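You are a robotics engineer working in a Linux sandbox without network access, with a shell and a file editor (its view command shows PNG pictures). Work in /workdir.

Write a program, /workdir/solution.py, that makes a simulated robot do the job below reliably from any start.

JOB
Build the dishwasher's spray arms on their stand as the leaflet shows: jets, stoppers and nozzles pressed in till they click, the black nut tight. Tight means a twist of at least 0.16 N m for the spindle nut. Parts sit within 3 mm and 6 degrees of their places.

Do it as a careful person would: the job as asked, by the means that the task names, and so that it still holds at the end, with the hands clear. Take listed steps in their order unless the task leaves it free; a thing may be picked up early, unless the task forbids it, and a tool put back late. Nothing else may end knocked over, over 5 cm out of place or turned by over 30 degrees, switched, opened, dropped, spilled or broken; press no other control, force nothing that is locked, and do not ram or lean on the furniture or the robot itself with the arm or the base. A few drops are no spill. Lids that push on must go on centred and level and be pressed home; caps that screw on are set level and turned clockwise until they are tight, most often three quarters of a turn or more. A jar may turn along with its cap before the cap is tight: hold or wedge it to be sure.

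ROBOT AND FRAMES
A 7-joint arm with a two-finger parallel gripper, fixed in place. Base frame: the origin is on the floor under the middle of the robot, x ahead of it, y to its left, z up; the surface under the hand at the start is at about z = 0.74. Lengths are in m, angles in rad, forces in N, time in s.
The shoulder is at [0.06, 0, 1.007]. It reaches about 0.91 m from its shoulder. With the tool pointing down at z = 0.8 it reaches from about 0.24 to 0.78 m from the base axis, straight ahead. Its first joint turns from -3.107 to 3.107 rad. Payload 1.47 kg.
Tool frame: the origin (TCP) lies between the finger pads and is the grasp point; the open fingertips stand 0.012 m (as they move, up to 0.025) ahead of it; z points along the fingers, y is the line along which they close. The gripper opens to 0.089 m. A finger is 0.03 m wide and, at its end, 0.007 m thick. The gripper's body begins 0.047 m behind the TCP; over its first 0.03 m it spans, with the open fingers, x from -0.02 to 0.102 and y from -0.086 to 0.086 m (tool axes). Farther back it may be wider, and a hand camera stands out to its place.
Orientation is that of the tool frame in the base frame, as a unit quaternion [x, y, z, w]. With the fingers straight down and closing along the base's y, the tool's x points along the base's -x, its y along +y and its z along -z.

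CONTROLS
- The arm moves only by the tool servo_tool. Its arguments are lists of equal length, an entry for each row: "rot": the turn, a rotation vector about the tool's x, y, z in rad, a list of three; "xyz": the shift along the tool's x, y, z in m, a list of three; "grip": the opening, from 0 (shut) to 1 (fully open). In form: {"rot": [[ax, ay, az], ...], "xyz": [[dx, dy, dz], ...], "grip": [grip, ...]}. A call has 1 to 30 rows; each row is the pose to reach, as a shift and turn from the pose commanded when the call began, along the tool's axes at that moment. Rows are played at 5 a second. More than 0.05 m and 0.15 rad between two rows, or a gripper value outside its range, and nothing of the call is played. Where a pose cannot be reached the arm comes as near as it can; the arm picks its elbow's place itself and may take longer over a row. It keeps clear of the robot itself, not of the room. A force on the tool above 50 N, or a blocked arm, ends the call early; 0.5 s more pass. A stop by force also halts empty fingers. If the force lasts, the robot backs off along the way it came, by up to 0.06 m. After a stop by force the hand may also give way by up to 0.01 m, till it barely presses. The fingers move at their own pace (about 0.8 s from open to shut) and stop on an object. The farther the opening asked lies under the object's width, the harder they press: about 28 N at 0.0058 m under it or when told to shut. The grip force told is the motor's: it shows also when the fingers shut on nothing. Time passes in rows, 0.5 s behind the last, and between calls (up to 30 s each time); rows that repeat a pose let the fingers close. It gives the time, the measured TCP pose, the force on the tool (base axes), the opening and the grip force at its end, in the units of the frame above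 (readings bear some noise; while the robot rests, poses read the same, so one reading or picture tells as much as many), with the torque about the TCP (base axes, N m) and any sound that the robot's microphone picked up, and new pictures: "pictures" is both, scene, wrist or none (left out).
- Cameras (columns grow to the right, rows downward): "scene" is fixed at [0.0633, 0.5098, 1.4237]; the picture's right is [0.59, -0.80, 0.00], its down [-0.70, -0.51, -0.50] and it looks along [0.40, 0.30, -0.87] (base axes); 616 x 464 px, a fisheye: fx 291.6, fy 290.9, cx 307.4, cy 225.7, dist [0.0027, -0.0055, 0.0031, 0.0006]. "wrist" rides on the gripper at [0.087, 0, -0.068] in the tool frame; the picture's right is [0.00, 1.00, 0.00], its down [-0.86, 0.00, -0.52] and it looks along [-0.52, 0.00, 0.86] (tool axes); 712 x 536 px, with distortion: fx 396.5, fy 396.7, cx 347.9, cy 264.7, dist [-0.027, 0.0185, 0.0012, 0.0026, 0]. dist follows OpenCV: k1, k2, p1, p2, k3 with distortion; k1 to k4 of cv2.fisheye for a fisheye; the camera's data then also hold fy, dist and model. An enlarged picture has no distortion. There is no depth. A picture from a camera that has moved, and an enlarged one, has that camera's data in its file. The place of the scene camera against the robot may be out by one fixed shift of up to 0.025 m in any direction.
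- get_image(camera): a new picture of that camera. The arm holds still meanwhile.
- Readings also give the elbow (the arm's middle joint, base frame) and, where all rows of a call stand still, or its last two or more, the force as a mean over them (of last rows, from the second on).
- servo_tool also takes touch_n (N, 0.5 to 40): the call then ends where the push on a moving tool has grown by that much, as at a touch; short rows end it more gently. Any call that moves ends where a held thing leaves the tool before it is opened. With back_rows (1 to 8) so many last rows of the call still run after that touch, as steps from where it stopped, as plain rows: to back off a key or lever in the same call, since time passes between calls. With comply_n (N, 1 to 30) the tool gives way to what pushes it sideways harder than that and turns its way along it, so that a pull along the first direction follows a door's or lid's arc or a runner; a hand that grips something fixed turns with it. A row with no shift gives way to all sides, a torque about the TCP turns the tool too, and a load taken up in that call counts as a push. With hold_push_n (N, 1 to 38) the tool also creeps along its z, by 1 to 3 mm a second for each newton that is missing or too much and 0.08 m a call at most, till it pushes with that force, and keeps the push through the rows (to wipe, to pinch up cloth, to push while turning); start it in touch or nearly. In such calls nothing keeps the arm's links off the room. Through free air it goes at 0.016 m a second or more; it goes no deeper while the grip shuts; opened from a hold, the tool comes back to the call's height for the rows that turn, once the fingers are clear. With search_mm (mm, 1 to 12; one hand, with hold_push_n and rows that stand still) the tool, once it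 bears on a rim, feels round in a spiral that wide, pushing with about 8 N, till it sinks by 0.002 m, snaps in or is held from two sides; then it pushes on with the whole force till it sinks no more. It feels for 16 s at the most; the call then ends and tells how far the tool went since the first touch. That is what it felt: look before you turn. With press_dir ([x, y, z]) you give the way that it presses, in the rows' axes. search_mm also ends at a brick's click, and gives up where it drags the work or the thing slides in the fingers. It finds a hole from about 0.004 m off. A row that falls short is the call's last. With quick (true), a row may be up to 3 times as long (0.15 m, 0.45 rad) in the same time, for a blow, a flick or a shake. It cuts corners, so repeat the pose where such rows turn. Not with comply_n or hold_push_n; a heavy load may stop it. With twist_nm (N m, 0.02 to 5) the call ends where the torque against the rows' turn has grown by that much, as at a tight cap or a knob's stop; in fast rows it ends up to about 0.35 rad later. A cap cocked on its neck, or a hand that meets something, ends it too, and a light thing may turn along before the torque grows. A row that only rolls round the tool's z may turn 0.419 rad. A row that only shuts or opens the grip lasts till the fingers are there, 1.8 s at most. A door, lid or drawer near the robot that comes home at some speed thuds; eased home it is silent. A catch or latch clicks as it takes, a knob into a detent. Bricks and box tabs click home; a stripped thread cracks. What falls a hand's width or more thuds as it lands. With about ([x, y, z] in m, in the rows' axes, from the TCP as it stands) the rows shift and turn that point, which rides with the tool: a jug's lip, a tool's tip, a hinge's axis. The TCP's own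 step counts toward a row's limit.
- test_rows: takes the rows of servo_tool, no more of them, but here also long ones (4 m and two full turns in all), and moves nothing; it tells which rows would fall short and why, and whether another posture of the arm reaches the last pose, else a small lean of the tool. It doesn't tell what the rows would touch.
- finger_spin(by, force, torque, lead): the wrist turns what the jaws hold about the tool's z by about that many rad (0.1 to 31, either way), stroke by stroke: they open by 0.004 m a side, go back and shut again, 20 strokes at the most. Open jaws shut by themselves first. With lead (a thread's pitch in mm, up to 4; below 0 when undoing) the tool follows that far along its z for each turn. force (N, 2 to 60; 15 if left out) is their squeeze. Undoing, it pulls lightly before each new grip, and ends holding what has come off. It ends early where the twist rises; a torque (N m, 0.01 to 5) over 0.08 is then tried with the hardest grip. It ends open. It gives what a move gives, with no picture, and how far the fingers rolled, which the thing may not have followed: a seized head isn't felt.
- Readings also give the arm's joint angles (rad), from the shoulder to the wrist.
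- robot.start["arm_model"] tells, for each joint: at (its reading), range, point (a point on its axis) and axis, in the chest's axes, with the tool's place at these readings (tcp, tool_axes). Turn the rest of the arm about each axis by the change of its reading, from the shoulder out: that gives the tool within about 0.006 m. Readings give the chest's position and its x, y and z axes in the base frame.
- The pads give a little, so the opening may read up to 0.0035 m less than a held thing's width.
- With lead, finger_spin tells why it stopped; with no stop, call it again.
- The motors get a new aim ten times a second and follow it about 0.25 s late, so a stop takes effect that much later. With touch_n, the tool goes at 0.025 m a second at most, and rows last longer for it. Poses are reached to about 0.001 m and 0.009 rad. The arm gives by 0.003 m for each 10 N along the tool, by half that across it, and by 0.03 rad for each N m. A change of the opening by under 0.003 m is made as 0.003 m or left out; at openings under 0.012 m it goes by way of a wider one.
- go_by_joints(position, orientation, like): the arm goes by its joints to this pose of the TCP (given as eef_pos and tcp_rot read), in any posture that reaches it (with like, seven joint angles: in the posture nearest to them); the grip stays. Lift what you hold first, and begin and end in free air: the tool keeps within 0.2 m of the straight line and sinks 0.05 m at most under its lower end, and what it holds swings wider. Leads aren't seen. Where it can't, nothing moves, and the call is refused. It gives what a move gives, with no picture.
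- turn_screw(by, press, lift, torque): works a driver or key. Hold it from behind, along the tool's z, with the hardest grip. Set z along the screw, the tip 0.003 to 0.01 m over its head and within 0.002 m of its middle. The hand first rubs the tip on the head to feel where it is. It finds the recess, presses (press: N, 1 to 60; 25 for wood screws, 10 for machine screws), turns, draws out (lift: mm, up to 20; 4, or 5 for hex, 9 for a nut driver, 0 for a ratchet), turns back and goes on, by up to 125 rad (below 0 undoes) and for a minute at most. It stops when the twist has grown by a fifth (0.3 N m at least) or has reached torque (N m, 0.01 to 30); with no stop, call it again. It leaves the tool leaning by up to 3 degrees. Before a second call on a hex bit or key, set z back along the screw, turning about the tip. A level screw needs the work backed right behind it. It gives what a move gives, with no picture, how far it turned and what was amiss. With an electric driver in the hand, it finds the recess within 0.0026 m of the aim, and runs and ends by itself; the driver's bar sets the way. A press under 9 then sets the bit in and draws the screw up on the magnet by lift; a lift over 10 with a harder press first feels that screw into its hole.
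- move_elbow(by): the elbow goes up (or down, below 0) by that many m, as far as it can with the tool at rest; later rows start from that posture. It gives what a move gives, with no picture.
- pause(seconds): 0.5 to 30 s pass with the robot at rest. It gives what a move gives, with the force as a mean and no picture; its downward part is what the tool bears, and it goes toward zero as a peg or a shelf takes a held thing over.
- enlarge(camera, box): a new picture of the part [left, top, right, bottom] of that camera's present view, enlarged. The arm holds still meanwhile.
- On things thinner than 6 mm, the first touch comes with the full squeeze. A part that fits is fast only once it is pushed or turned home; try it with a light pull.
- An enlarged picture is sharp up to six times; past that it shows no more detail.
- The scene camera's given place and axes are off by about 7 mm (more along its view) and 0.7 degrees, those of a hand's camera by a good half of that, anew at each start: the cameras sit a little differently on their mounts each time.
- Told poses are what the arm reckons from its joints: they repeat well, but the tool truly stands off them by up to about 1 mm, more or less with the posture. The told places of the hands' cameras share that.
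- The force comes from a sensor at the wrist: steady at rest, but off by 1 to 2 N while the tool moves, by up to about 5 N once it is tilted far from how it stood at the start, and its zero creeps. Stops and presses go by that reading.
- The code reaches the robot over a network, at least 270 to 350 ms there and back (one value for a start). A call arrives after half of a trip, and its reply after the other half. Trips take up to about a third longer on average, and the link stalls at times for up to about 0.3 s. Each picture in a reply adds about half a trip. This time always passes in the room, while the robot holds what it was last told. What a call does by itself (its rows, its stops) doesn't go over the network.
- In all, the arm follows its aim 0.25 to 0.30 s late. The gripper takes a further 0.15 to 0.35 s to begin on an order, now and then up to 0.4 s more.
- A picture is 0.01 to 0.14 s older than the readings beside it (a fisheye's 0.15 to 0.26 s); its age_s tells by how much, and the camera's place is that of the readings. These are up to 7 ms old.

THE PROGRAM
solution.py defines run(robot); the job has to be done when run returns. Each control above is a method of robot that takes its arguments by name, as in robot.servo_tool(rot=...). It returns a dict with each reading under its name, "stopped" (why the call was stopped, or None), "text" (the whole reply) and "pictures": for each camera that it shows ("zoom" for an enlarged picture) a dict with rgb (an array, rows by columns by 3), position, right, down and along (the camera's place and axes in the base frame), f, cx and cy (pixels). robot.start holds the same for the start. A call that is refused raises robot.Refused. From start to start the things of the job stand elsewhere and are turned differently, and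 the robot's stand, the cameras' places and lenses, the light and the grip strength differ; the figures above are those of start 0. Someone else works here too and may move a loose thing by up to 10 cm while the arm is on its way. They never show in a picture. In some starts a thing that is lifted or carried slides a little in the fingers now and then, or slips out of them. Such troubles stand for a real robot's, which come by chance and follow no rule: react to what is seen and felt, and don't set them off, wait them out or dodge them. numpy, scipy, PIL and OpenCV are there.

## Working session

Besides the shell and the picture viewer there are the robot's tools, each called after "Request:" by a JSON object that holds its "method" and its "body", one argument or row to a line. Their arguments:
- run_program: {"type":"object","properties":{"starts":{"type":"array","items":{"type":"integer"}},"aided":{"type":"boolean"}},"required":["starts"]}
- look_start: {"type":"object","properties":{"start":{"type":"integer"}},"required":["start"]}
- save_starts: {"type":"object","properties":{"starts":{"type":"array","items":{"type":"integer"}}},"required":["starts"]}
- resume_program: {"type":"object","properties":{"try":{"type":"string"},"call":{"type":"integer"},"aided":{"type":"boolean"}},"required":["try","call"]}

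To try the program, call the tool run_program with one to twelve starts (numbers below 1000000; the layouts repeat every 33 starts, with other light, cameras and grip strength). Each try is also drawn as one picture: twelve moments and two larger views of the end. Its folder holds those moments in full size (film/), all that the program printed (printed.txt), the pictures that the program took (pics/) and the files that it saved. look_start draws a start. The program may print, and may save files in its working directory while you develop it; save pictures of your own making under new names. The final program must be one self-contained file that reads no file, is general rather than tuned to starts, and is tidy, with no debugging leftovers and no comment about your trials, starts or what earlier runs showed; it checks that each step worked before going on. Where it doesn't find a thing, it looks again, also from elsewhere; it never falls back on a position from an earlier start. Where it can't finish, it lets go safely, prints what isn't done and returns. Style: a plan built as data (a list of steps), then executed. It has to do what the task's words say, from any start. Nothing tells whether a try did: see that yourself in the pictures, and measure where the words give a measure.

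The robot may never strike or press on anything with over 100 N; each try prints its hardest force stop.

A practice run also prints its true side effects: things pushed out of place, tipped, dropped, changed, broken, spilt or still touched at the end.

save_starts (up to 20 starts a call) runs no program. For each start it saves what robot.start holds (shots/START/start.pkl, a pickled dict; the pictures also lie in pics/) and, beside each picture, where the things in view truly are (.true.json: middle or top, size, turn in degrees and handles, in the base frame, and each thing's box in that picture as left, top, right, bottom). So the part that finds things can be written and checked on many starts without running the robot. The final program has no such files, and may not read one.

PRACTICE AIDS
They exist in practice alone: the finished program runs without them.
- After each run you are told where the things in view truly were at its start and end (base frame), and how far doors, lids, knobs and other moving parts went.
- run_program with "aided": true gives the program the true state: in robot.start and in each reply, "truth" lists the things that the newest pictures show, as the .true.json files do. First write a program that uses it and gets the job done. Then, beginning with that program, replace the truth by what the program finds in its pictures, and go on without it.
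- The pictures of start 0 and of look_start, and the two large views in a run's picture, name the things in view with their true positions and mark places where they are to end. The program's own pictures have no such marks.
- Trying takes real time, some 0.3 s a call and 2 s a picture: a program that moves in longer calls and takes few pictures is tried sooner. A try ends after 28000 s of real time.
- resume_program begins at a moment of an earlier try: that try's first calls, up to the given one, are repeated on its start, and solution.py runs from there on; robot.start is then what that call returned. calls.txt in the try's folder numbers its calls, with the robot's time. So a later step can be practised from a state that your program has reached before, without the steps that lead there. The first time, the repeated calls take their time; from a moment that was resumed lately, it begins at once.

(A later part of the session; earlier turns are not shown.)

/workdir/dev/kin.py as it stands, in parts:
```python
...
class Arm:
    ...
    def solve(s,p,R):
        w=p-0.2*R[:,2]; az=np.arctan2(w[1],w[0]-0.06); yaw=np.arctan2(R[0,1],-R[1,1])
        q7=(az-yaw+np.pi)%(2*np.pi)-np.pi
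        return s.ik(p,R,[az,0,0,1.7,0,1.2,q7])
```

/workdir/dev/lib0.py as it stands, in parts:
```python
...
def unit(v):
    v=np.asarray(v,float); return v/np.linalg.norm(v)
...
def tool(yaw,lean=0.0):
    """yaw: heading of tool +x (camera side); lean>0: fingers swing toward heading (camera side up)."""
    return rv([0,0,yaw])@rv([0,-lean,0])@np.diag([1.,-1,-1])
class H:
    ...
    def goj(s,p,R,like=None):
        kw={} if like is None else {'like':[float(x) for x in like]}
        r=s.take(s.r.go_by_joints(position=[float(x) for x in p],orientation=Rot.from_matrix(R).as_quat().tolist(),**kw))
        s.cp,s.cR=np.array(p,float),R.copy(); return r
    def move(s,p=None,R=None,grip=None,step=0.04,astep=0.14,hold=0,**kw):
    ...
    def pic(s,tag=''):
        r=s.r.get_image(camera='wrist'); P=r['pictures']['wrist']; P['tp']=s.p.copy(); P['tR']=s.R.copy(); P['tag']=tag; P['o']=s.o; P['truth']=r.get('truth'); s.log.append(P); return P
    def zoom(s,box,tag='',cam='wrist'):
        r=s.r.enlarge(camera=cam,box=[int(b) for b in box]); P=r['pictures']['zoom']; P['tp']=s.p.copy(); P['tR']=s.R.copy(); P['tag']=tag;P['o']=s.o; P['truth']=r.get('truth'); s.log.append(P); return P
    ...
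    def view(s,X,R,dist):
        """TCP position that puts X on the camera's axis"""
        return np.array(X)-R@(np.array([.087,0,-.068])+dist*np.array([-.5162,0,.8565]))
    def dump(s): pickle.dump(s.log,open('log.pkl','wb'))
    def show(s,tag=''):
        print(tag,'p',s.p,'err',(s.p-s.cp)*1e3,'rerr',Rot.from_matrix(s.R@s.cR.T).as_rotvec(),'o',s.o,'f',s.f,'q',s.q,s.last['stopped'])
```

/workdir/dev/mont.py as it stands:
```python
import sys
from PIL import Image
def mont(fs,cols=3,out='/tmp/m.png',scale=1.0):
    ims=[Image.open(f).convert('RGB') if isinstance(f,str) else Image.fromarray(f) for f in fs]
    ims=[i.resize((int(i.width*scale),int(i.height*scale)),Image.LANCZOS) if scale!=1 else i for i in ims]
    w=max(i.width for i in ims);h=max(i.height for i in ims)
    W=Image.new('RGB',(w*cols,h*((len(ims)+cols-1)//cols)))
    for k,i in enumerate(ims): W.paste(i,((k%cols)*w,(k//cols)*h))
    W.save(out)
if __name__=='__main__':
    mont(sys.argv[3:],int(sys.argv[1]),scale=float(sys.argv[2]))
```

View /tmp/m.png

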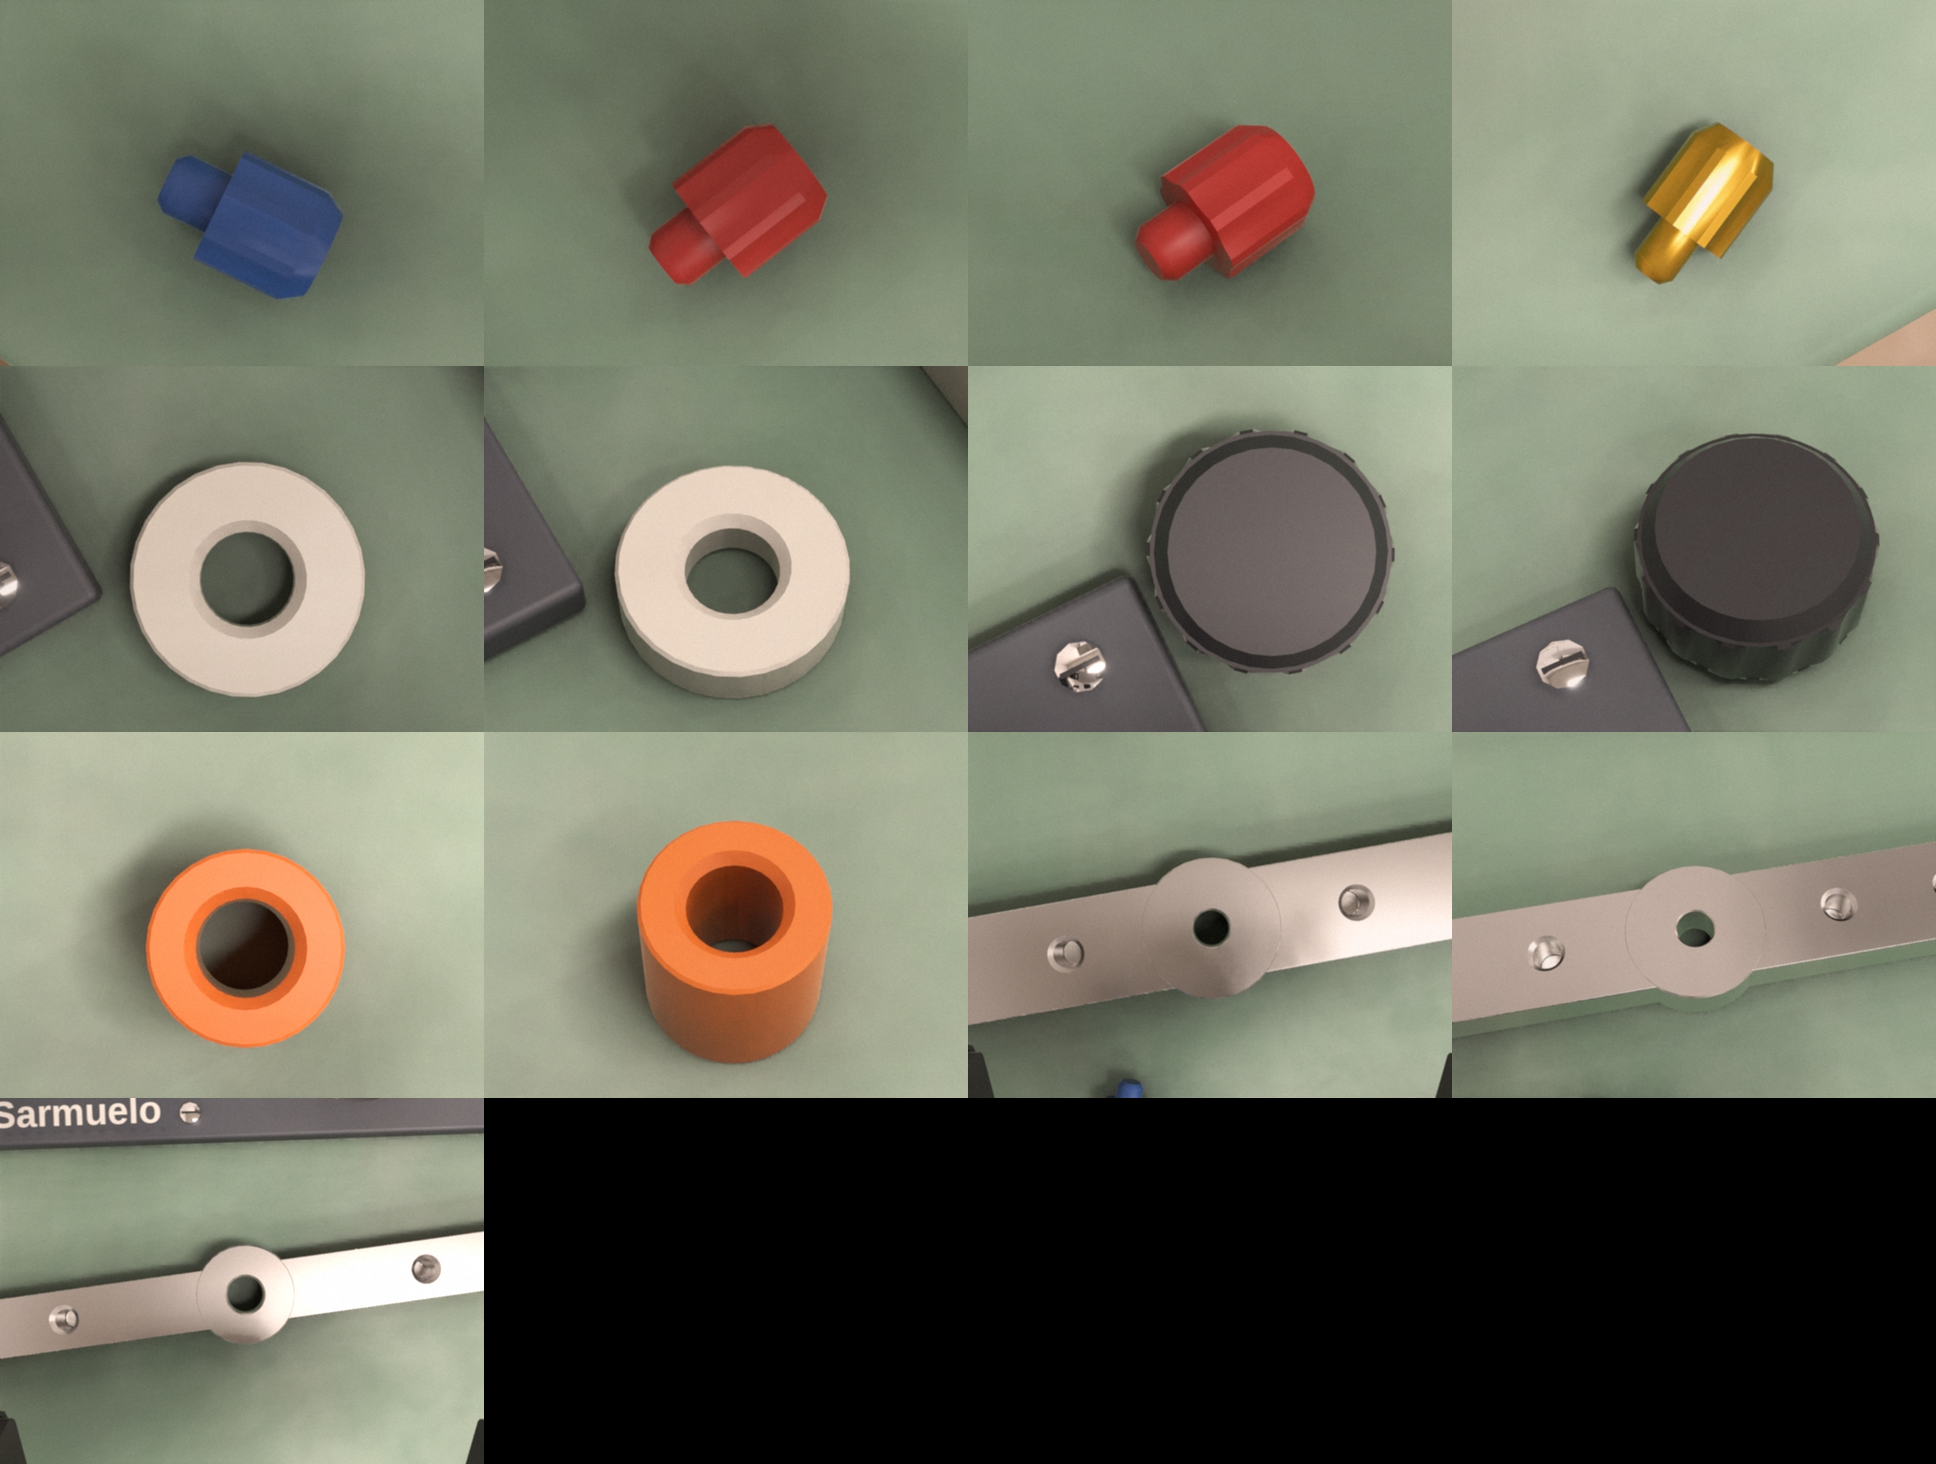

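View /tmp/m2.png

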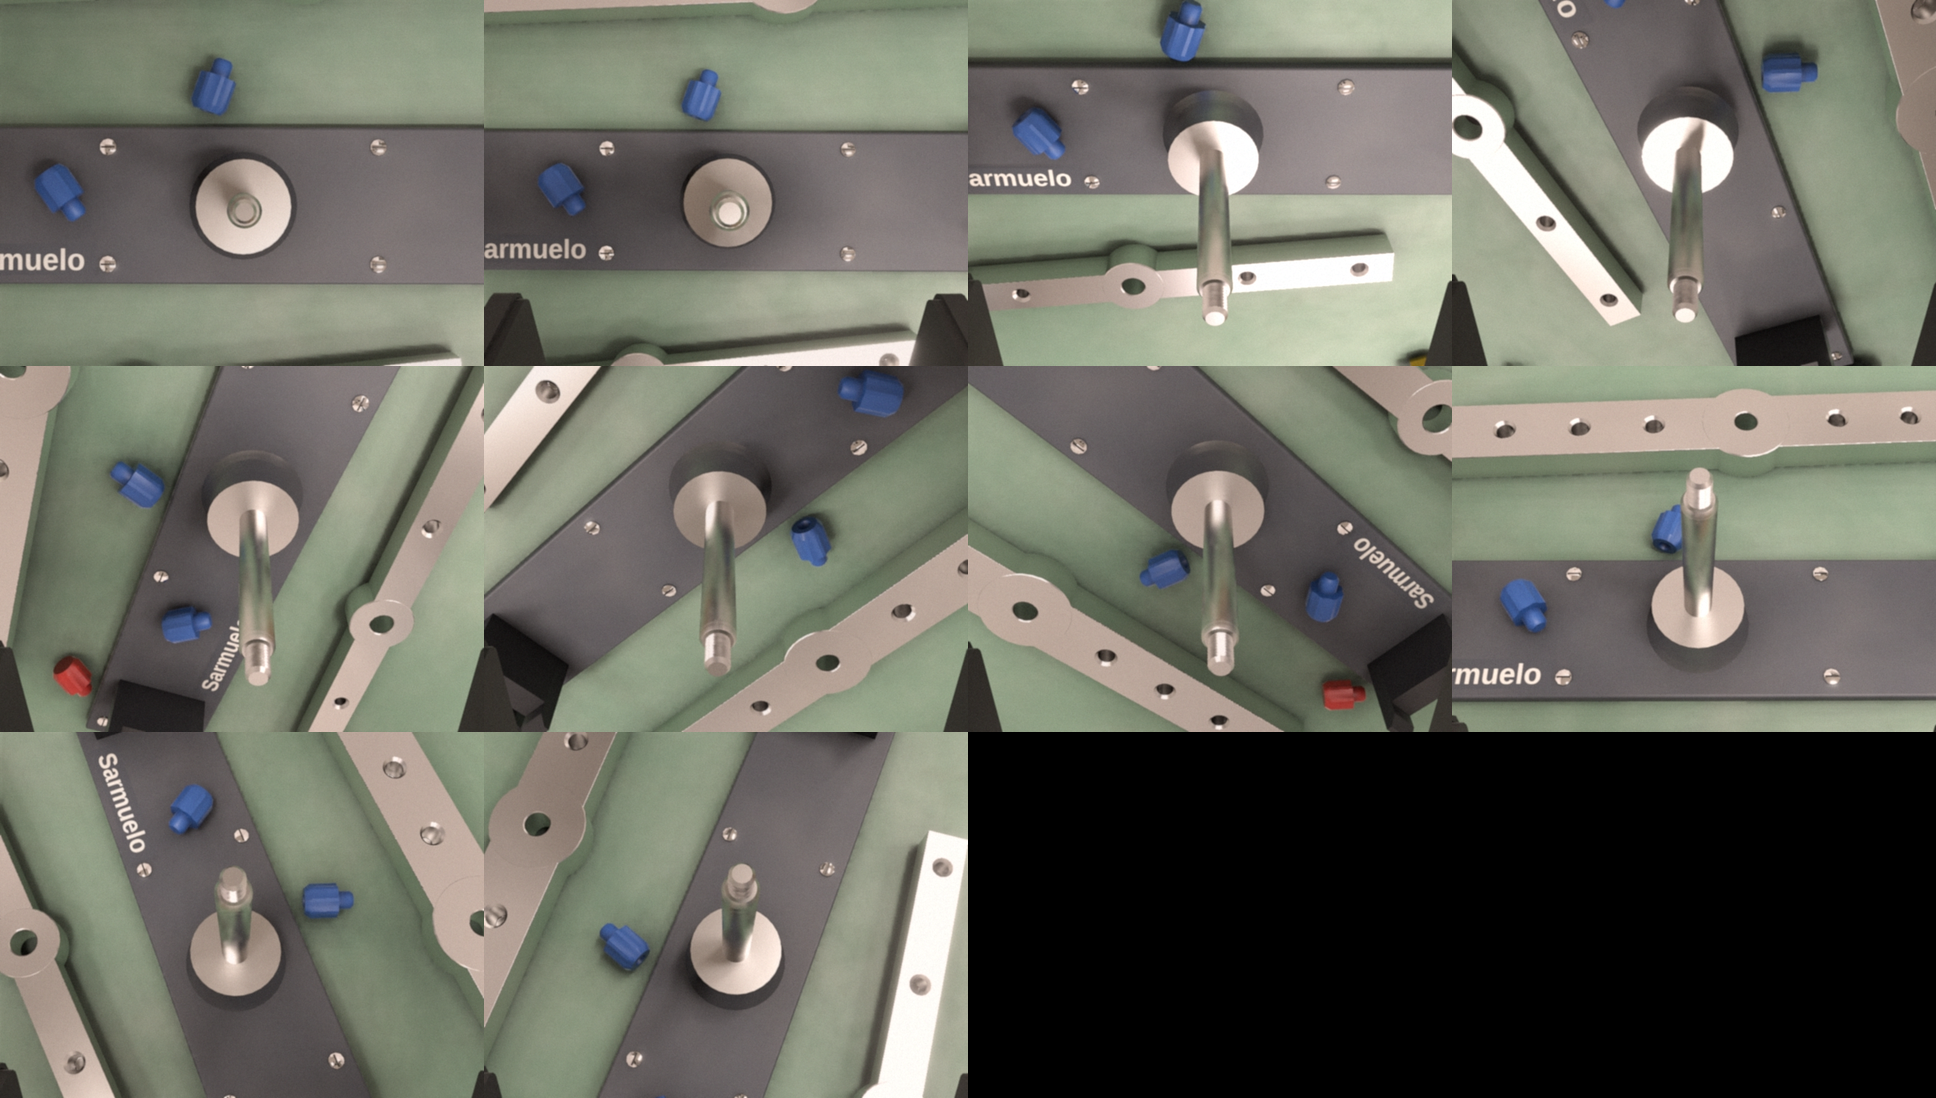

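```bash
cd /workdir/dev; cat > cam0.py <<'E'
import numpy as np, cv2, pickle
from scipy.spatial.transform import Rotation as Rot
from scipy.optimize import least_squares
np.set_printoptions(precision=4,suppress=True,linewidth=160)
def rv(v): return cv2.Rodrigues(np.asarray(v,float))[0]
class V:
    def __init__(s,P,cal=np.zeros(6)):
        s.P=P; s.rgb=P['rgb']; s.c0=np.array(P['position']); M=np.array([P['right'],P['down'],P['along']]).T; U,_,W=np.linalg.svd(M); s.R0=U@W
        s.K=np.array([[P['f'],0,P['cx']],[0,P.get('fy',P['f']),P['cy']],[0,0,1]]); s.d=np.array(P.get('dist',np.zeros(5)),float); s.set(cal)
    def set(s,cal): s.c=s.c0+s.R0@cal[:3]; s.R=s.R0@rv(cal[3:6]); return s
    def proj(s,X):
        X=np.asarray(X,float); v=(X-s.c)@s.R; x,y=v[...,0]/v[...,2],v[...,1]/v[...,2]; r=x*x+y*y; k1,k2,p1,p2,k3=s.d; g=1+k1*r+k2*r*r+k3*r**3
        return np.stack([s.K[0,0]*(x*g+2*p1*x*y+p2*(r+2*x*x))+s.K[0,2],s.K[1,1]*(y*g+p1*(r+2*y*y)+2*p2*x*y)+s.K[1,2]],-1)
    def ray(s,u):
        n=cv2.undistortPoints(np.asarray(u,float).reshape(-1,1,2),s.K,s.d).reshape(-1,2); return np.c_[n,np.ones(len(n))]@s.R.T
    def hit(s,u,z):
        r=s.ray(u); return s.c+r*((z-s.c[2])/r[:,2])[:,None]
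    def ortho(s,o,ex,n,m,res):
        ex=np.array([ex[0],ex[1],0.]); ey=np.array([ex[1],-ex[0],0]); i,j=np.meshgrid(np.arange(n)-(n-1)/2,np.arange(m)-(m-1)/2)
        u=s.proj(np.array(o)+res*(i[...,None]*ex+j[...,None]*ey)).astype(np.float32)
        return cv2.remap(s.rgb,u[...,0],u[...,1],cv2.INTER_CUBIC)
E
cat > ba0.py <<'E'
from cam0 import *
L=pickle.load(open('../runs/006_start0/log.pkl','rb'))
W=[V(p) for p in L if 'dist' in p]
for v in W[:4]: print(v.P['tR'].T@(v.c0-v.P['tp']), Rot.from_matrix(v.P['tR'].T@v.R0).as_rotvec())
def run(W,name):
    sift=cv2.SIFT_create(contrastThreshold=0.02,enable_precise_upscale=True); F=[]
    for v in W:
        k,d=sift.detectAndCompute(cv2.cvtColor(v.rgb,cv2.COLOR_RGB2GRAY),None); F.append((np.array([x.pt for x in k]),d,np.array([x.size for x in k])))
    M=[]
    for i in range(len(W)):
        for j in range(i):
            m=cv2.BFMatcher().knnMatch(F[i][1],F[j][1],k=2); m=np.array([(a.queryIdx,a.trainIdx) for a,b in m if a.distance<.75*b.distance]).reshape(-1,2)
            if len(m)==0: continue
            a,b=F[i][0][m[:,0]],F[j][0][m[:,1]]
            ok=(np.linalg.norm(W[i].hit(a,.75)-W[j].hit(b,.75),axis=1)<0.03)&(F[i][2][m[:,0]]<10)
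            if ok.sum(): M.append((i,j,a[ok],b[ok]))
    def res(c):
        for v in W: v.set(c)
        out=[]
        for i,j,a,b in M:
            ra,rb=W[i].ray(a),W[j].ray(b); n=np.cross(ra,rb); n/=np.linalg.norm(n,axis=1)[:,None]
            out.append(n@(W[i].c-W[j].c))
        return np.concatenate(out)*1e3
    r=least_squares(res,np.zeros(6),x_scale=1e-3); r=least_squares(res,r.x,loss='cauchy',f_scale=.3,x_scale=1e-3)
    print(name,len(r.fun),r.x*1e3,np.median(np.abs(r.fun)),np.sqrt(np.diag(np.linalg.inv(r.jac.T@r.jac)))*.3e3)
    return r.x
run(W[:11],'cal'); c=run(W,'all'); run([V(p) for p in L if p['tag']=='calz'],'zoom'); np.save('cal0.npy',c)
E
python3 ba0.py
```

```text
[ 0.0871 -0.0001 -0.0681] [-0.4271 -0.4266  1.5267]
[ 0.0873  0.0003 -0.0673] [-0.4297 -0.4279  1.529 ]
[ 0.0871 -0.0002 -0.0692] [-0.4272 -0.4258  1.5289]
[ 0.0869  0.0008 -0.0679] [-0.424  -0.4279  1.5286]
cal 1572 [-1.1553 -2.8255 -4.1479  7.1827  3.7291 -1.1654] 0.24018952125578857 [0.0443 0.0518 0.3579 0.1483 0.1369 0.29  ]
all 2888 [-1.1932 -2.7549 -4.9863  7.4214  3.8777 -1.9269] 0.25173518402625394 [0.0338 0.0368 0.0618 0.1061 0.0947 0.1438]
zoom 609 [-1.5316 -2.4696 -3.8981  9.055   4.6228  1.2859] 0.18049453834746867 [0.1968 0.1103 0.7657 0.3328 0.6358 1.1469]
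```

```bash
cd /workdir/dev; cat > t2.py <<'E'
from cam0 import V
exec(open('lib0.py').read())
L=pickle.load(open('../runs/006_start0/log.pkl','rb'))
W=[V(p) for p in L if p['tag']=='cal']; Z=[V(p) for p in L if p['tag']=='calz']
S=np.array([0.455,0.315,0.77]); Y=np.radians(45)
Rc=np.array([[0,1,0],[-.8565,0,-.5162],[-.5162,0,.8565]]).T
for v,z,(dy,lean,d) in zip(W,Z,((0,.54,.4),(0,.54,.22),(0,0,.25),(1.2,0,.25),(-1.2,0,.25),(2.4,0,.25),(-2.4,0,.25),(0,1.0,.25),(1.2,.8,.25),(-1.2,.8,.25))):
    R=tool(Y+dy,lean); p=H.view(None,S,R,d)
    print('cmd',R.T@(v.c0-p)*1e3,Rot.from_matrix((R@Rc).T@v.R0).as_rotvec()*1e3,' read',v.P['tR'].T@(v.c0-v.P['tp'])*1e3,Rot.from_matrix((v.P['tR']@Rc).T@v.R0).as_rotvec()*1e3,' zoom',(z.c0-v.c0)*1e3,Rot.from_matrix(z.R0.T@v.R0).as_rotvec()*1e3)
A=[]
for i in range(33):
    s=pickle.load(open(f'../shots/{i}/start.pkl','rb')); v=V(s['pictures']['wrist']); R=Rot.from_quat(s['tcp_rot']).as_matrix()
    A.append(np.r_[R.T@(v.c0-s['eef_pos']),Rot.from_matrix((R@Rc).T@v.R0).as_rotvec(),v.K[0,0]/1e3]*1e3)
print(np.mean(A,0),np.std(A,0))
E
python3 t2.py | sed 's/\([0-9]\.[0-9][0-9]\)[0-9]*/\1/g'
```

```text
cmd [ 86.97   0.     -67.88] [-1.87 -3.56 -0.60]  read [ 87.05  -0.05 -68.11] [-2.41   0.70 -1.44]  zoom [0.  0.  0.2] [-0.13 -0.20   0.38]
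cmd [ 86.97   0.14 -67.88] [ 0.69 -2.39 -2.97]  read [ 87.30   0.26 -67.27] [-4.71  0.76  1.30]  zoom [0.  0.  0.1] [-0.08 -0.08  0.    ]
cmd [ 86.99   -0.07 -68.27 ] [-3.72  0.30 -0.10]  read [ 87.12  -0.15 -69.16 ] [-1.87   0.69  0.71]  zoom [-0.2  0.1  0. ] [-0.24  0.04  0.34]
cmd [ 86.66   0.71 -68.17 ] [-0.63   0.65  3.02 ]  read [ 86.93   0.83 -67.85] [-1.14 -2.36  -0.55]  zoom [ 0.1  0.  -0.1] [ 0.13  0.33  -0.23]
cmd [ 86.97  -0.51 -68.27 ] [-4.65  1.78  1.28]  read [ 86.48   -0.65 -68.63] [-0.73  2.40 -1.32]  zoom [-0.1  0.1  0. ] [-0.04 -0.25  0.45]
cmd [ 86.35   0.42 -68.17 ] [-0.96  2.20  0.09]  read [ 86.12   0.70 -68.57 ] [ 1.07 -0.59  0.96]  zoom [0.  0.1 0.1] [ 0.04  0.06 -0.26]
cmd [ 86.55  -0.33 -68.07 ] [-4.35  3.97 -1.58 ]  read [ 86.07  -0.36 -68.26] [-0.14   1.97 -1.18]  zoom [0.  0.  0.1] [ 0.00 -0.05   0.13]
cmd [ 87.33   0.28 -67.87] [-3.19  2.02  3.05]  read [ 87.56   0.41 -67.23] [-4.41 -1.34 -0.65]  zoom [ 0.1  0.1 -0.1] [ 0.22   0.19 -0.07]
cmd [ 87.15   0.53 -68.33] [ 2.29 -0.00 -1.30]  read [ 86.99   0.57 -67.83] [-0.40 -1.48  1.34]  zoom [-0.1  0.1 -0.2] [ 0.09  0.51   -0.32]
cmd [ 86.93  -0.24 -68.70] [-0.88  -1.90 -2.70]  read [ 87.03  -0.51 -67.67] [-2.08  2.49 -1.08]  zoom [ 0.1 -0.1 -0.1] [ 0.01 -0.44 -0.10 ]
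[ 86.42   0.07 -68.37  -1.04   0.22   0.00 396.5   ] [0.51 0.54 0.18 0.97 1.00 1.02 0.    ]
```

```bash
cd /workdir/dev; cat > t3.py <<'E'
from cam0 import *
from mont import mont
L=pickle.load(open('../runs/006_start0/log.pkl','rb')); c=np.load('cal0.npy')
W=[V(p,c) for p in L if p['tag']=='cal']; Z=[V(p,c) for p in L if p['tag']=='calz']
def tri(obs):
    A=np.zeros((3,3));b=np.zeros(3)
    for v,u in obs:
        r=v.ray(u)[0]; r/=np.linalg.norm(r); M=np.eye(3)-np.outer(r,r); A+=M; b+=M@v.c
    X=np.linalg.solve(A,b); return X,[np.round(v.proj(X)-u,1) for v,u in obs]
def px(k,x,y): return Z[k],np.array([(x-484*(k%4))/.68,(y-366*(k//4))/.68])
top,e=tri([px(0,245,211),px(1,729,213),px(2,1215,318),px(3,1685,315),px(4,258,678),px(5,717,666),px(6,1221,667),px(7,1700,476),px(8,234,878),px(9,742,875)]); print(top,e)
boss,e=tri([px(0,243,206),px(1,728,203),px(2,1213,158),px(3,1687,155),px(4,253,519),px(5,720,509),px(6,1218,509),px(7,1698,607),px(8,236,952),px(9,736,952)]); print(boss,e)
for o in ([px(0,108,147),px(1,607,149),px(2,1080,87),px(7,1574,574),px(8,241,835)],[px(0,379,147),px(1,848,150),px(2,1346,87),px(7,1820,574)],[px(0,379,264),px(1,848,254),px(2,1333,182),px(7,1832,677)]):
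    X,e=tri(o); d=X-boss; print(X,d@[.7071,-.7071,0],d@[.7071,.7071,0])
ex=[.7071,-.7071]
def grid(im,res,step=0.01):
    im=im.copy(); m,n=im.shape[:2]
    for k in range(-30,31):
        x=int(round((n-1)/2+k*step/res)); y=int(round((m-1)/2+k*step/res)); col=(255,255,0) if k%5==0 else (0,255,255)
        if 0<=x<n: im[::4,x]=col
        if 0<=y<m: im[y,::4]=col
    return im
ims=[grid(W[0].ortho([boss[0],boss[1],0.748],ex,1800,500,0.00025),0.00025),grid(W[0].ortho([0.553,0.374,0.758],[np.cos(-.733),np.sin(-.733)],1800,300,0.00025),0.00025),grid(W[0].ortho([0.358,0.278,0.756],[np.cos(-.68),np.sin(-.68)],1800,300,0.00025),0.00025)]
mont(ims,1)
E
python3 t3.py
```

```text
[0.4524 0.3118 0.8606] [array([-1.4, -0.3]), array([1.3, 0.1]), array([-0.5, -1.8]), array([-1.7, -0.7]), array([ 0.4, -2.6]), array([-1.1,  3.1]), array([-0.5,  0. ]), array([-2.1,  0. ]), array([-2.7, -1.9]), array([ 0.4, -2.5])]
[0.4521 0.3118 0.7679] [array([-0.6,  0. ]), array([-1. , -0.7]), array([-0.4, -0.5]), array([-1.2, -0.3]), array([ 0.1, -1.8]), array([-1.6,  0.8]), array([-0.2,  0. ]), array([-1.7, -0.6]), array([-1.8, -0.5]), array([-0. , -2.4])]
[0.4282 0.3722 0.7496] -0.059734282633139124 0.025805035278728756
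[0.5131 0.2875 0.7489] 0.06028910839229312 0.025944716585070082
[0.4765 0.2506 0.749 ] 0.06040910575103282 -0.026024479341700008
```

View /tmp/m.png

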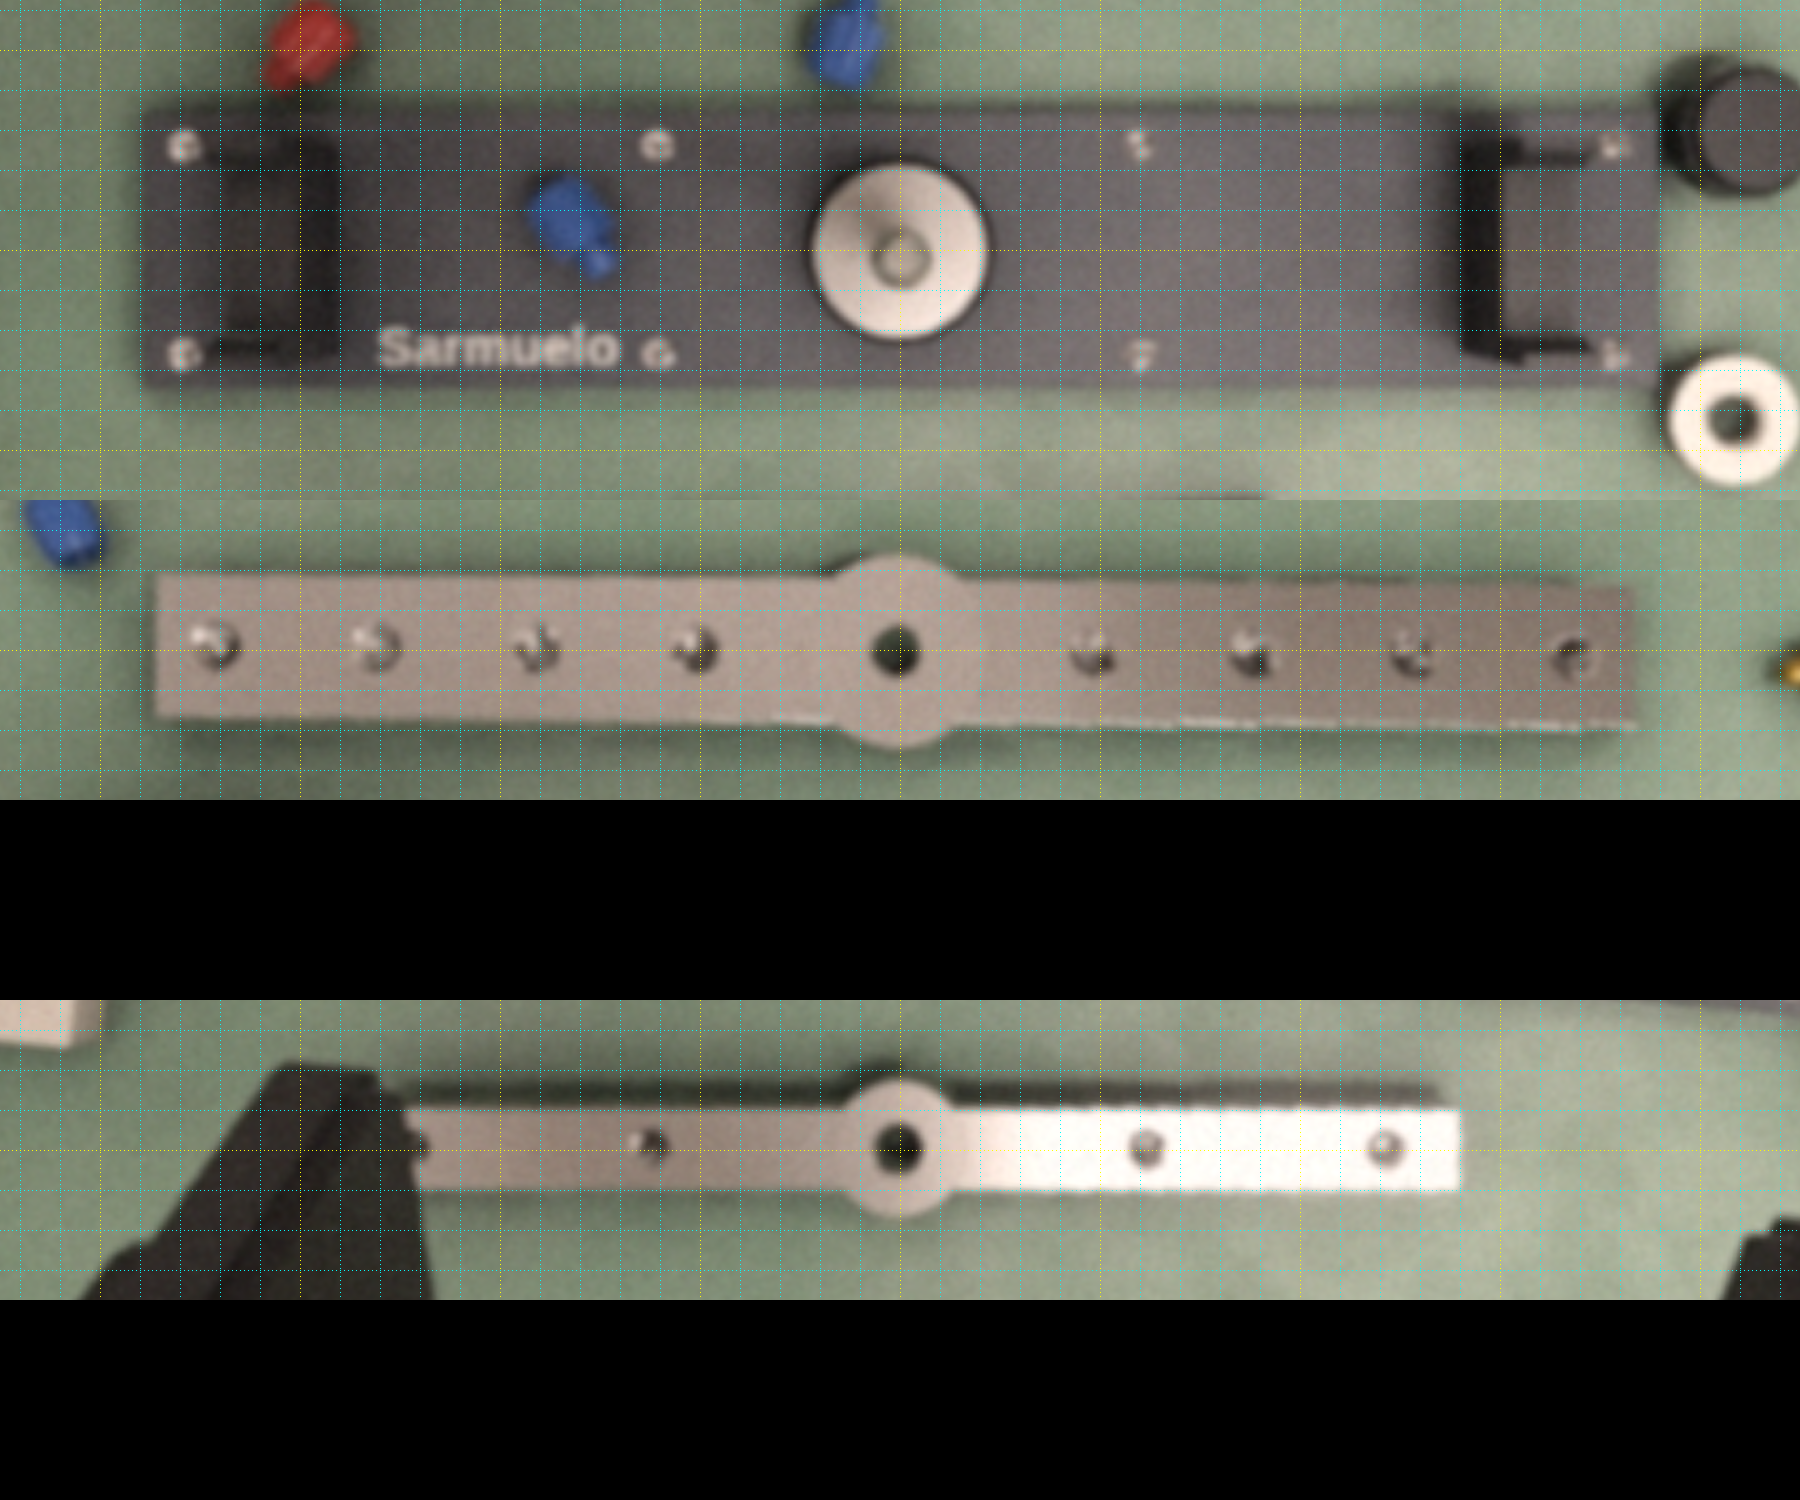

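```bash
cd /workdir/dev; cat > e3.py <<'E'
def run(robot):
    h=H(robot); a=Arm(robot.start)
    sc=robot.start['pictures']['scene']; print({k:v for k,v in sc.items() if k!='rgb'})
    def go(p,R,tag):
        q=a.solve(np.array(p),R)
        if q is None: print(tag,'no ik'); return False
        try: h.goj(p,R,q)
        except robot.Refused as e: print(tag,'refused',e,q); return False
        h.show(tag); return True
    def szoom(X,half,tag):
        v=np.array([sc['right'],sc['down'],sc['along']])@(X-sc['position']); th=np.arctan2(np.hypot(*v[:2]),v[2]); u=sc['f']*th*unit(v[:2])+[sc['cx'],sc['cy']]; k=sc['f']*half/np.linalg.norm(v)
        h.zoom([u[0]-k,u[1]-k,u[0]+k,u[1]+k],tag,'scene')
    p=np.array([0.42,-0.15,1.05]); d=np.array(sc['position'])-p; az=np.arctan2(d[1],d[0]); print(az,d)
    for yaw,tag in ((az+np.pi/2,'side'),(az,'front')):
        go(p,tool(yaw,0),tag)
        for g in (0.089,0.03,0.0):
            h.move(grip=g,hold=1); h.show(); szoom(p+[0,0,0.06],0.13,tag)
            if tag=='side': h.pic('fing')
        szoom(p+[0,0,0.15],0.25,tag)
    p=np.array([0.40,-0.40,0.80])
    go(p+[0,0,.1],tool(-0.8,0),'touch'); h.move(p)
    for g in (0,0.014,0.017,0.026,0.036,0.05,0.089):
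        h.move([p[0],p[1],0.772],grip=g,hold=2)
        r=h.move([p[0],p[1],0.74],step=0.002,touch_n=3); h.show(f'touch {g}'); P=h.pic('t'); print('    tcp by cam',np.array(P['position'])-h.R@[.087,0,-.068],r['finger_force'])
    print(r['text'])
    h.move(p+[0,0,.1])
    h.dump()
E
cat lib0.py kin.py e3.py > ../solution.py
```

```text
(no output)
```

Request:
{"method": "look_start", "body": {
  "start": 1
}}

```text
t: 0.0
eef_pos: [0.376, -0.2103, 1.0686]
tcp_rot: [-0.001, 1.0, 0.0, 0.0]
wrist_force: [0.0, 0.0, 0.0]
torque: [0.0, 0.0, 0.0]
opening: 0.0888
finger_force: 0.1
joint angles: [-0.674, -0.339, 0.072, 2.089, 0.024, 1.389, 2.531]
elbow: [0.0249, 0.0329, 1.301]
chest position: [-0.0001, -0.0, 1.007]
chest axes: [[1.0, 0.0, 0.0], [0.0, 1.0, 0.0], [0.0, 0.0, 1.0]]
pictures: runs/007_start1/pics/000_scene.png, runs/007_start1/pics/000_wrist.png
```

View /workdir/runs/007_start1/pics/000_wrist.png

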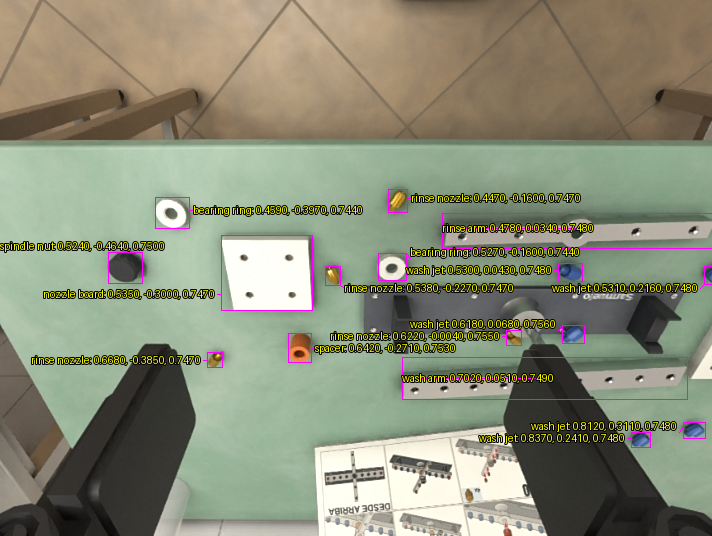

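```bash
cd /workdir/dev; sed -i 's/p=np.array(\[0.40,-0.40,0.80\])/p=np.array([0.44,-0.28,0.80])/; s/tool(-0.8,0)/tool(0,0)/' e3.py; cat lib0.py kin.py e3.py > ../solution.py
```

```text
(no output)
```

Request:
{"method": "run_program", "body": {
  "starts": [1]
}}

```text
start 1: the program ran to its end; ended at 60 s after 43 calls; force stops 0; side effects: none; picture: runs/008_start1/film.png
truly, at the start (base frame, m): bearing ring middle [0.459, -0.397, 0.744], turned 88.0 degrees; wash arm middle [0.702, 0.051, 0.749], turned -86.0 degrees; spacer middle [0.642, -0.271, 0.753], turned 99.0 degrees; rinse arm middle [0.478, 0.034, 0.748], turned -88.0 degrees; bearing ring middle [0.527, -0.16, 0.744], turned 145.0 degrees; wash jet middle [0.53, 0.043, 0.748], turned 160.0 degrees; wash jet middle [0.618, 0.068, 0.756], turned -38.0 degrees; wash jet middle [0.531, 0.216, 0.748], turned 49.0 degrees; wash jet middle [0.837, 0.241, 0.748], turned -29.0 degrees; wash jet middle [0.812, 0.311, 0.748], turned -32.0 degrees; rinse nozzle middle [0.622, -0.004, 0.755], turned -47.0 degrees; rinse nozzle middle [0.538, -0.227, 0.747], turned -158.0 degrees; rinse nozzle middle [0.668, -0.385, 0.747], turned -38.0 degrees; rinse nozzle middle [0.447, -0.16, 0.747], turned 151.0 degrees; spindle nut middle [0.524, -0.464, 0.75], turned 136.0 degrees; nozzle board middle [0.535, -0.3, 0.747], turned -90.0 degrees
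truly, at the end (base frame, m): bearing ring middle [0.459, -0.397, 0.744], turned 88.0 degrees; wash arm middle [0.702, 0.051, 0.749], turned -86.0 degrees; spacer middle [0.642, -0.271, 0.753], turned 99.0 degrees; rinse arm middle [0.478, 0.034, 0.748], turned -88.0 degrees; bearing ring middle [0.527, -0.16, 0.744], turned 145.0 degrees; wash jet middle [0.53, 0.043, 0.748], turned 160.0 degrees; wash jet middle [0.618, 0.068, 0.756], turned -38.0 degrees; wash jet middle [0.531, 0.216, 0.748], turned 49.0 degrees; wash jet middle [0.558, 0.406, 0.748], turned 13.0 degrees; wash jet middle [0.812, 0.311, 0.748], turned -32.0 degrees; flush stopper middle [0.646, 0.395, 0.748], turned 162.0 degrees; flush stopper middle [0.442, 0.376, 0.748], turned 3.0 degrees; rinse nozzle middle [0.622, -0.004, 0.755], turned -47.0 degrees; rinse nozzle middle [0.538, -0.227, 0.747], turned -158.0 degrees; rinse nozzle middle [0.668, -0.385, 0.747], turned -38.0 degrees; rinse nozzle middle [0.447, -0.16, 0.747], turned 151.0 degrees
49] stopped in row 6: the force on the tool changed by as much as was asked; the commanded pose now lies on the row's line, as far along as the tool got
    tcp by cam [ 0.4399 -0.28    0.7656] 0.0
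touch 0.017 p [ 0.4401 -0.2796  0.7652] err [0. 0. 0.] rerr [0. 0. 0.] o 0.0168 f [-0.1  0.1  0.6] q [-0.623  0.354 -0.012  2.236  0.014  0.553 -0.646] stopped in row 6: the force on the tool changed by as much as was asked; the commanded pose now lies on the row's line, as far along as the tool got
    tcp by cam [ 0.4401 -0.279   0.7656] 0.1
touch 0.026 p [ 0.4406 -0.2798  0.7653] err [0. 0. 0.] rerr [0. 0. 0.] o 0.026 f [-0.4  0.5  0.4] q [-0.621  0.356 -0.014  2.234  0.014  0.553 -0.648] stopped in row 6: the force on the tool changed by as much as was asked; the commanded pose now lies on the row's line, as far along as the tool got
    tcp by cam [ 0.4406 -0.2794  0.7655] 0.1
touch 0.036 p [ 0.4394 -0.2805  0.7644] err [0. 0. 0.] rerr [0. 0. 0.] o 0.0361 f [0.3 0.2 0.1] q [-0.623  0.356 -0.014  2.238  0.014  0.55  -0.649] stopped in row 6: the force on the tool changed by as much as was asked; the commanded pose now lies on the row's line, as far along as the tool got
    tcp by cam [ 0.4395 -0.2798  0.7651] 0.1
touch 0.05 p [ 0.4403 -0.2793  0.763 ] err [0. 0. 0.] rerr [0. 0. 0.] o 0.0499 f [-0.1  0.1  0.2] q [-0.62   0.361 -0.014  2.236  0.014  0.546 -0.646] stopped in row 7: the force on the tool changed by as much as was asked; the commanded pose now lies on the row's line, as far along as the tool got
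    tcp by cam [ 0.4403 -0.2789  0.7635] 0.0
touch 0.089 p [ 0.4399 -0.2805  0.7525] err [0. 0. 0.] rerr [0. 0. 0.] o 0.0888 f [-0.1  0.2  0.8] q [-0.62   0.387 -0.016  2.236  0.016  0.52  -0.649] stopped in row 12: the force on the tool changed by as much as was asked; the commanded pose now lies on the row's line, as far along as the tool got
    tcp by cam [ 0.4399 -0.2798  0.7529] 0.1
t: 57.8
eef_pos: [0.4399, -0.2805, 0.7525]
tcp_rot: [1.0, 0.0, 0.0, -0.002]
wrist_force: [-0.1, 0.2, 0.8]
torque: [-0.02, -0.01, 0.0]
opening: 0.0888
finger_force: 0.1
joint angles: [-0.62, 0.387, -0.016, 2.236, 0.016, 0.52, -0.649]
elbow: [0.189, -0.093, 1.2581]
joints allow a turn about the tool's z of: [4.363, -3.142]
chest position: [-0.0001, -0.0, 1.007]
chest axes: [[1.0, 0.0, 0.0], [0.0, 1.0, 0.0], [0.0, 0.0, 1.0]]
stopped in row 12: the force on the tool changed by as much as was asked; the commanded pose now lies on the row's line, as far along as the tool got
```

```bash
cd /workdir/dev; cut -c1-150 ../runs/008_start1/printed.txt | head -20; cat > t4.py <<'E'
from cam0 import *
from mont import mont
L=pickle.load(open('../runs/008_start1/log.pkl','rb'))
out=[]
for P in L:
    if P['tag'] in('side','front'):
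        v=V(P); R=P['tR']; res=0.0004 if len(out)%4<3 else 0.0008
        i,j=np.meshgrid(np.arange(600)-300,np.arange(600)-(480 if len(out)%4<3 else 540))
        ax=R[:,0] if P['tag']=='side' else R[:,1]
        u=v.proj(P['tp']+res*(i[...,None]*ax+j[...,None]*R[:,2])).astype(np.float32); im=cv2.remap(v.rgb,u[...,0],u[...,1],cv2.INTER_CUBIC)
        im=(255*(im/255.)**.7).astype(np.uint8)
        g=((i%25==0)&(j%3==0))|((j%25==0)&(i%3==0)); im[g]=(0,200,255); im[(i==0)|(j==0)]=(255,0,0); out.append(im)
mont([out[k] for k in (0,2,3,4,5,7)],3)
E
python3 t4.py
```

```text
{'position': array([ 0.0671, -0.4718,  1.2895]), 'right': array([ 0.8547, -0.5192,  0.    ]), 'down': array([-0.0462, -0.0761, -0.996 ]), 'along': arr
-2.4022564464573986 [-0.3529 -0.3218  0.2395]
side p [ 0.4202 -0.1499  1.05  ] err [0.2 0.1 0. ] rerr [ 0.0008  0.0018 -0.0001] o 0.0888 f [0.1 0.1 0. ] q [-0.34  -0.3   -0.047  2.11  -0.012  1.33
 p [ 0.4202 -0.15    1.0502] err [0.2 0.  0.2] rerr [ 0.0018 -0.0008 -0.0001] o 0.0888 f [0.1 0.  0. ] q [-0.342 -0.302 -0.047  2.11  -0.012  1.335  0
 p [ 0.4202 -0.15    1.0502] err [0.2 0.  0.2] rerr [ 0.0018 -0.0008 -0.0001] o 0.0297 f [ 0.   0.1 -0.1] q [-0.342 -0.302 -0.047  2.11  -0.012  1.335
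 p [ 0.4202 -0.15    1.0502] err [0.2 0.  0.2] rerr [ 0.0018 -0.0008 -0.0001] o 0.0 f [ 0.   0.  -0.1] q [-0.342 -0.302 -0.047  2.11  -0.012  1.335  0
front p [ 0.4201 -0.1501  1.0501] err [ 0.1 -0.1  0.1] rerr [ 0.0014 -0.0037  0.0016] o 0.0 f [0.3 0.3 0.1] q [-0.445 -0.305  0.042  2.114  0.016  1.3
 p [ 0.4202 -0.1501  1.0502] err [ 0.2 -0.1  0.2] rerr [ 0.0014 -0.0037  0.0016] o 0.0888 f [0.3 0.3 0.2] q [-0.445 -0.304  0.042  2.114  0.016  1.33 
 p [ 0.4202 -0.1501  1.0502] err [ 0.2 -0.1  0.2] rerr [ 0.0014 -0.0037  0.0016] o 0.0299 f [0.3 0.2 0.1] q [-0.445 -0.304  0.042  2.114  0.016  1.33 
 p [ 0.4202 -0.1501  1.0502] err [ 0.2 -0.1  0.2] rerr [ 0.0014 -0.0037  0.0016] o 0.0 f [0.3 0.3 0.2] q [-0.445 -0.304  0.042  2.114  0.016  1.33   1
touch p [ 0.4402 -0.2807  0.8998] err [ 0.2 -0.7 -0.2] rerr [0.004 0.    0.002] o 0.0 f [-0.3  0.1  0.1] q [-0.51   0.089 -0.129  2.136  0.019  0.918 
touch 0 p [ 0.4403 -0.2798  0.7644] err [0. 0. 0.] rerr [0. 0. 0.] o 0.0 f [ 0.2 -0.2  0.7] q [-0.623  0.358 -0.01   2.236  0.014  0.552 -0.646] stopp
    tcp by cam [ 0.4402 -0.2794  0.7648] 22.7
touch 0.014 p [ 0.4396 -0.2807  0.7653] err [0. 0. 0.] rerr [0. 0. 0.] o 0.014 f [-0.3  0.3  0.3] q [-0.625  0.356 -0.012  2.236  0.014  0.553 -0.649]
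    tcp by cam [ 0.4399 -0.28    0.7656] 0.0
touch 0.017 p [ 0.4401 -0.2796  0.7652] err [0. 0. 0.] rerr [0. 0. 0.] o 0.0168 f [-0.1  0.1  0.6] q [-0.623  0.354 -0.012  2.236  0.014  0.553 -0.646
    tcp by cam [ 0.4401 -0.279   0.7656] 0.1
touch 0.026 p [ 0.4406 -0.2798  0.7653] err [0. 0. 0.] rerr [0. 0. 0.] o 0.026 f [-0.4  0.5  0.4] q [-0.621  0.356 -0.014  2.234  0.014  0.553 -0.648]
    tcp by cam [ 0.4406 -0.2794  0.7655] 0.1
touch 0.036 p [ 0.4394 -0.2805  0.7644] err [0. 0. 0.] rerr [0. 0. 0.] o 0.0361 f [0.3 0.2 0.1] q [-0.623  0.356 -0.014  2.238  0.014  0.55  -0.649] s
```

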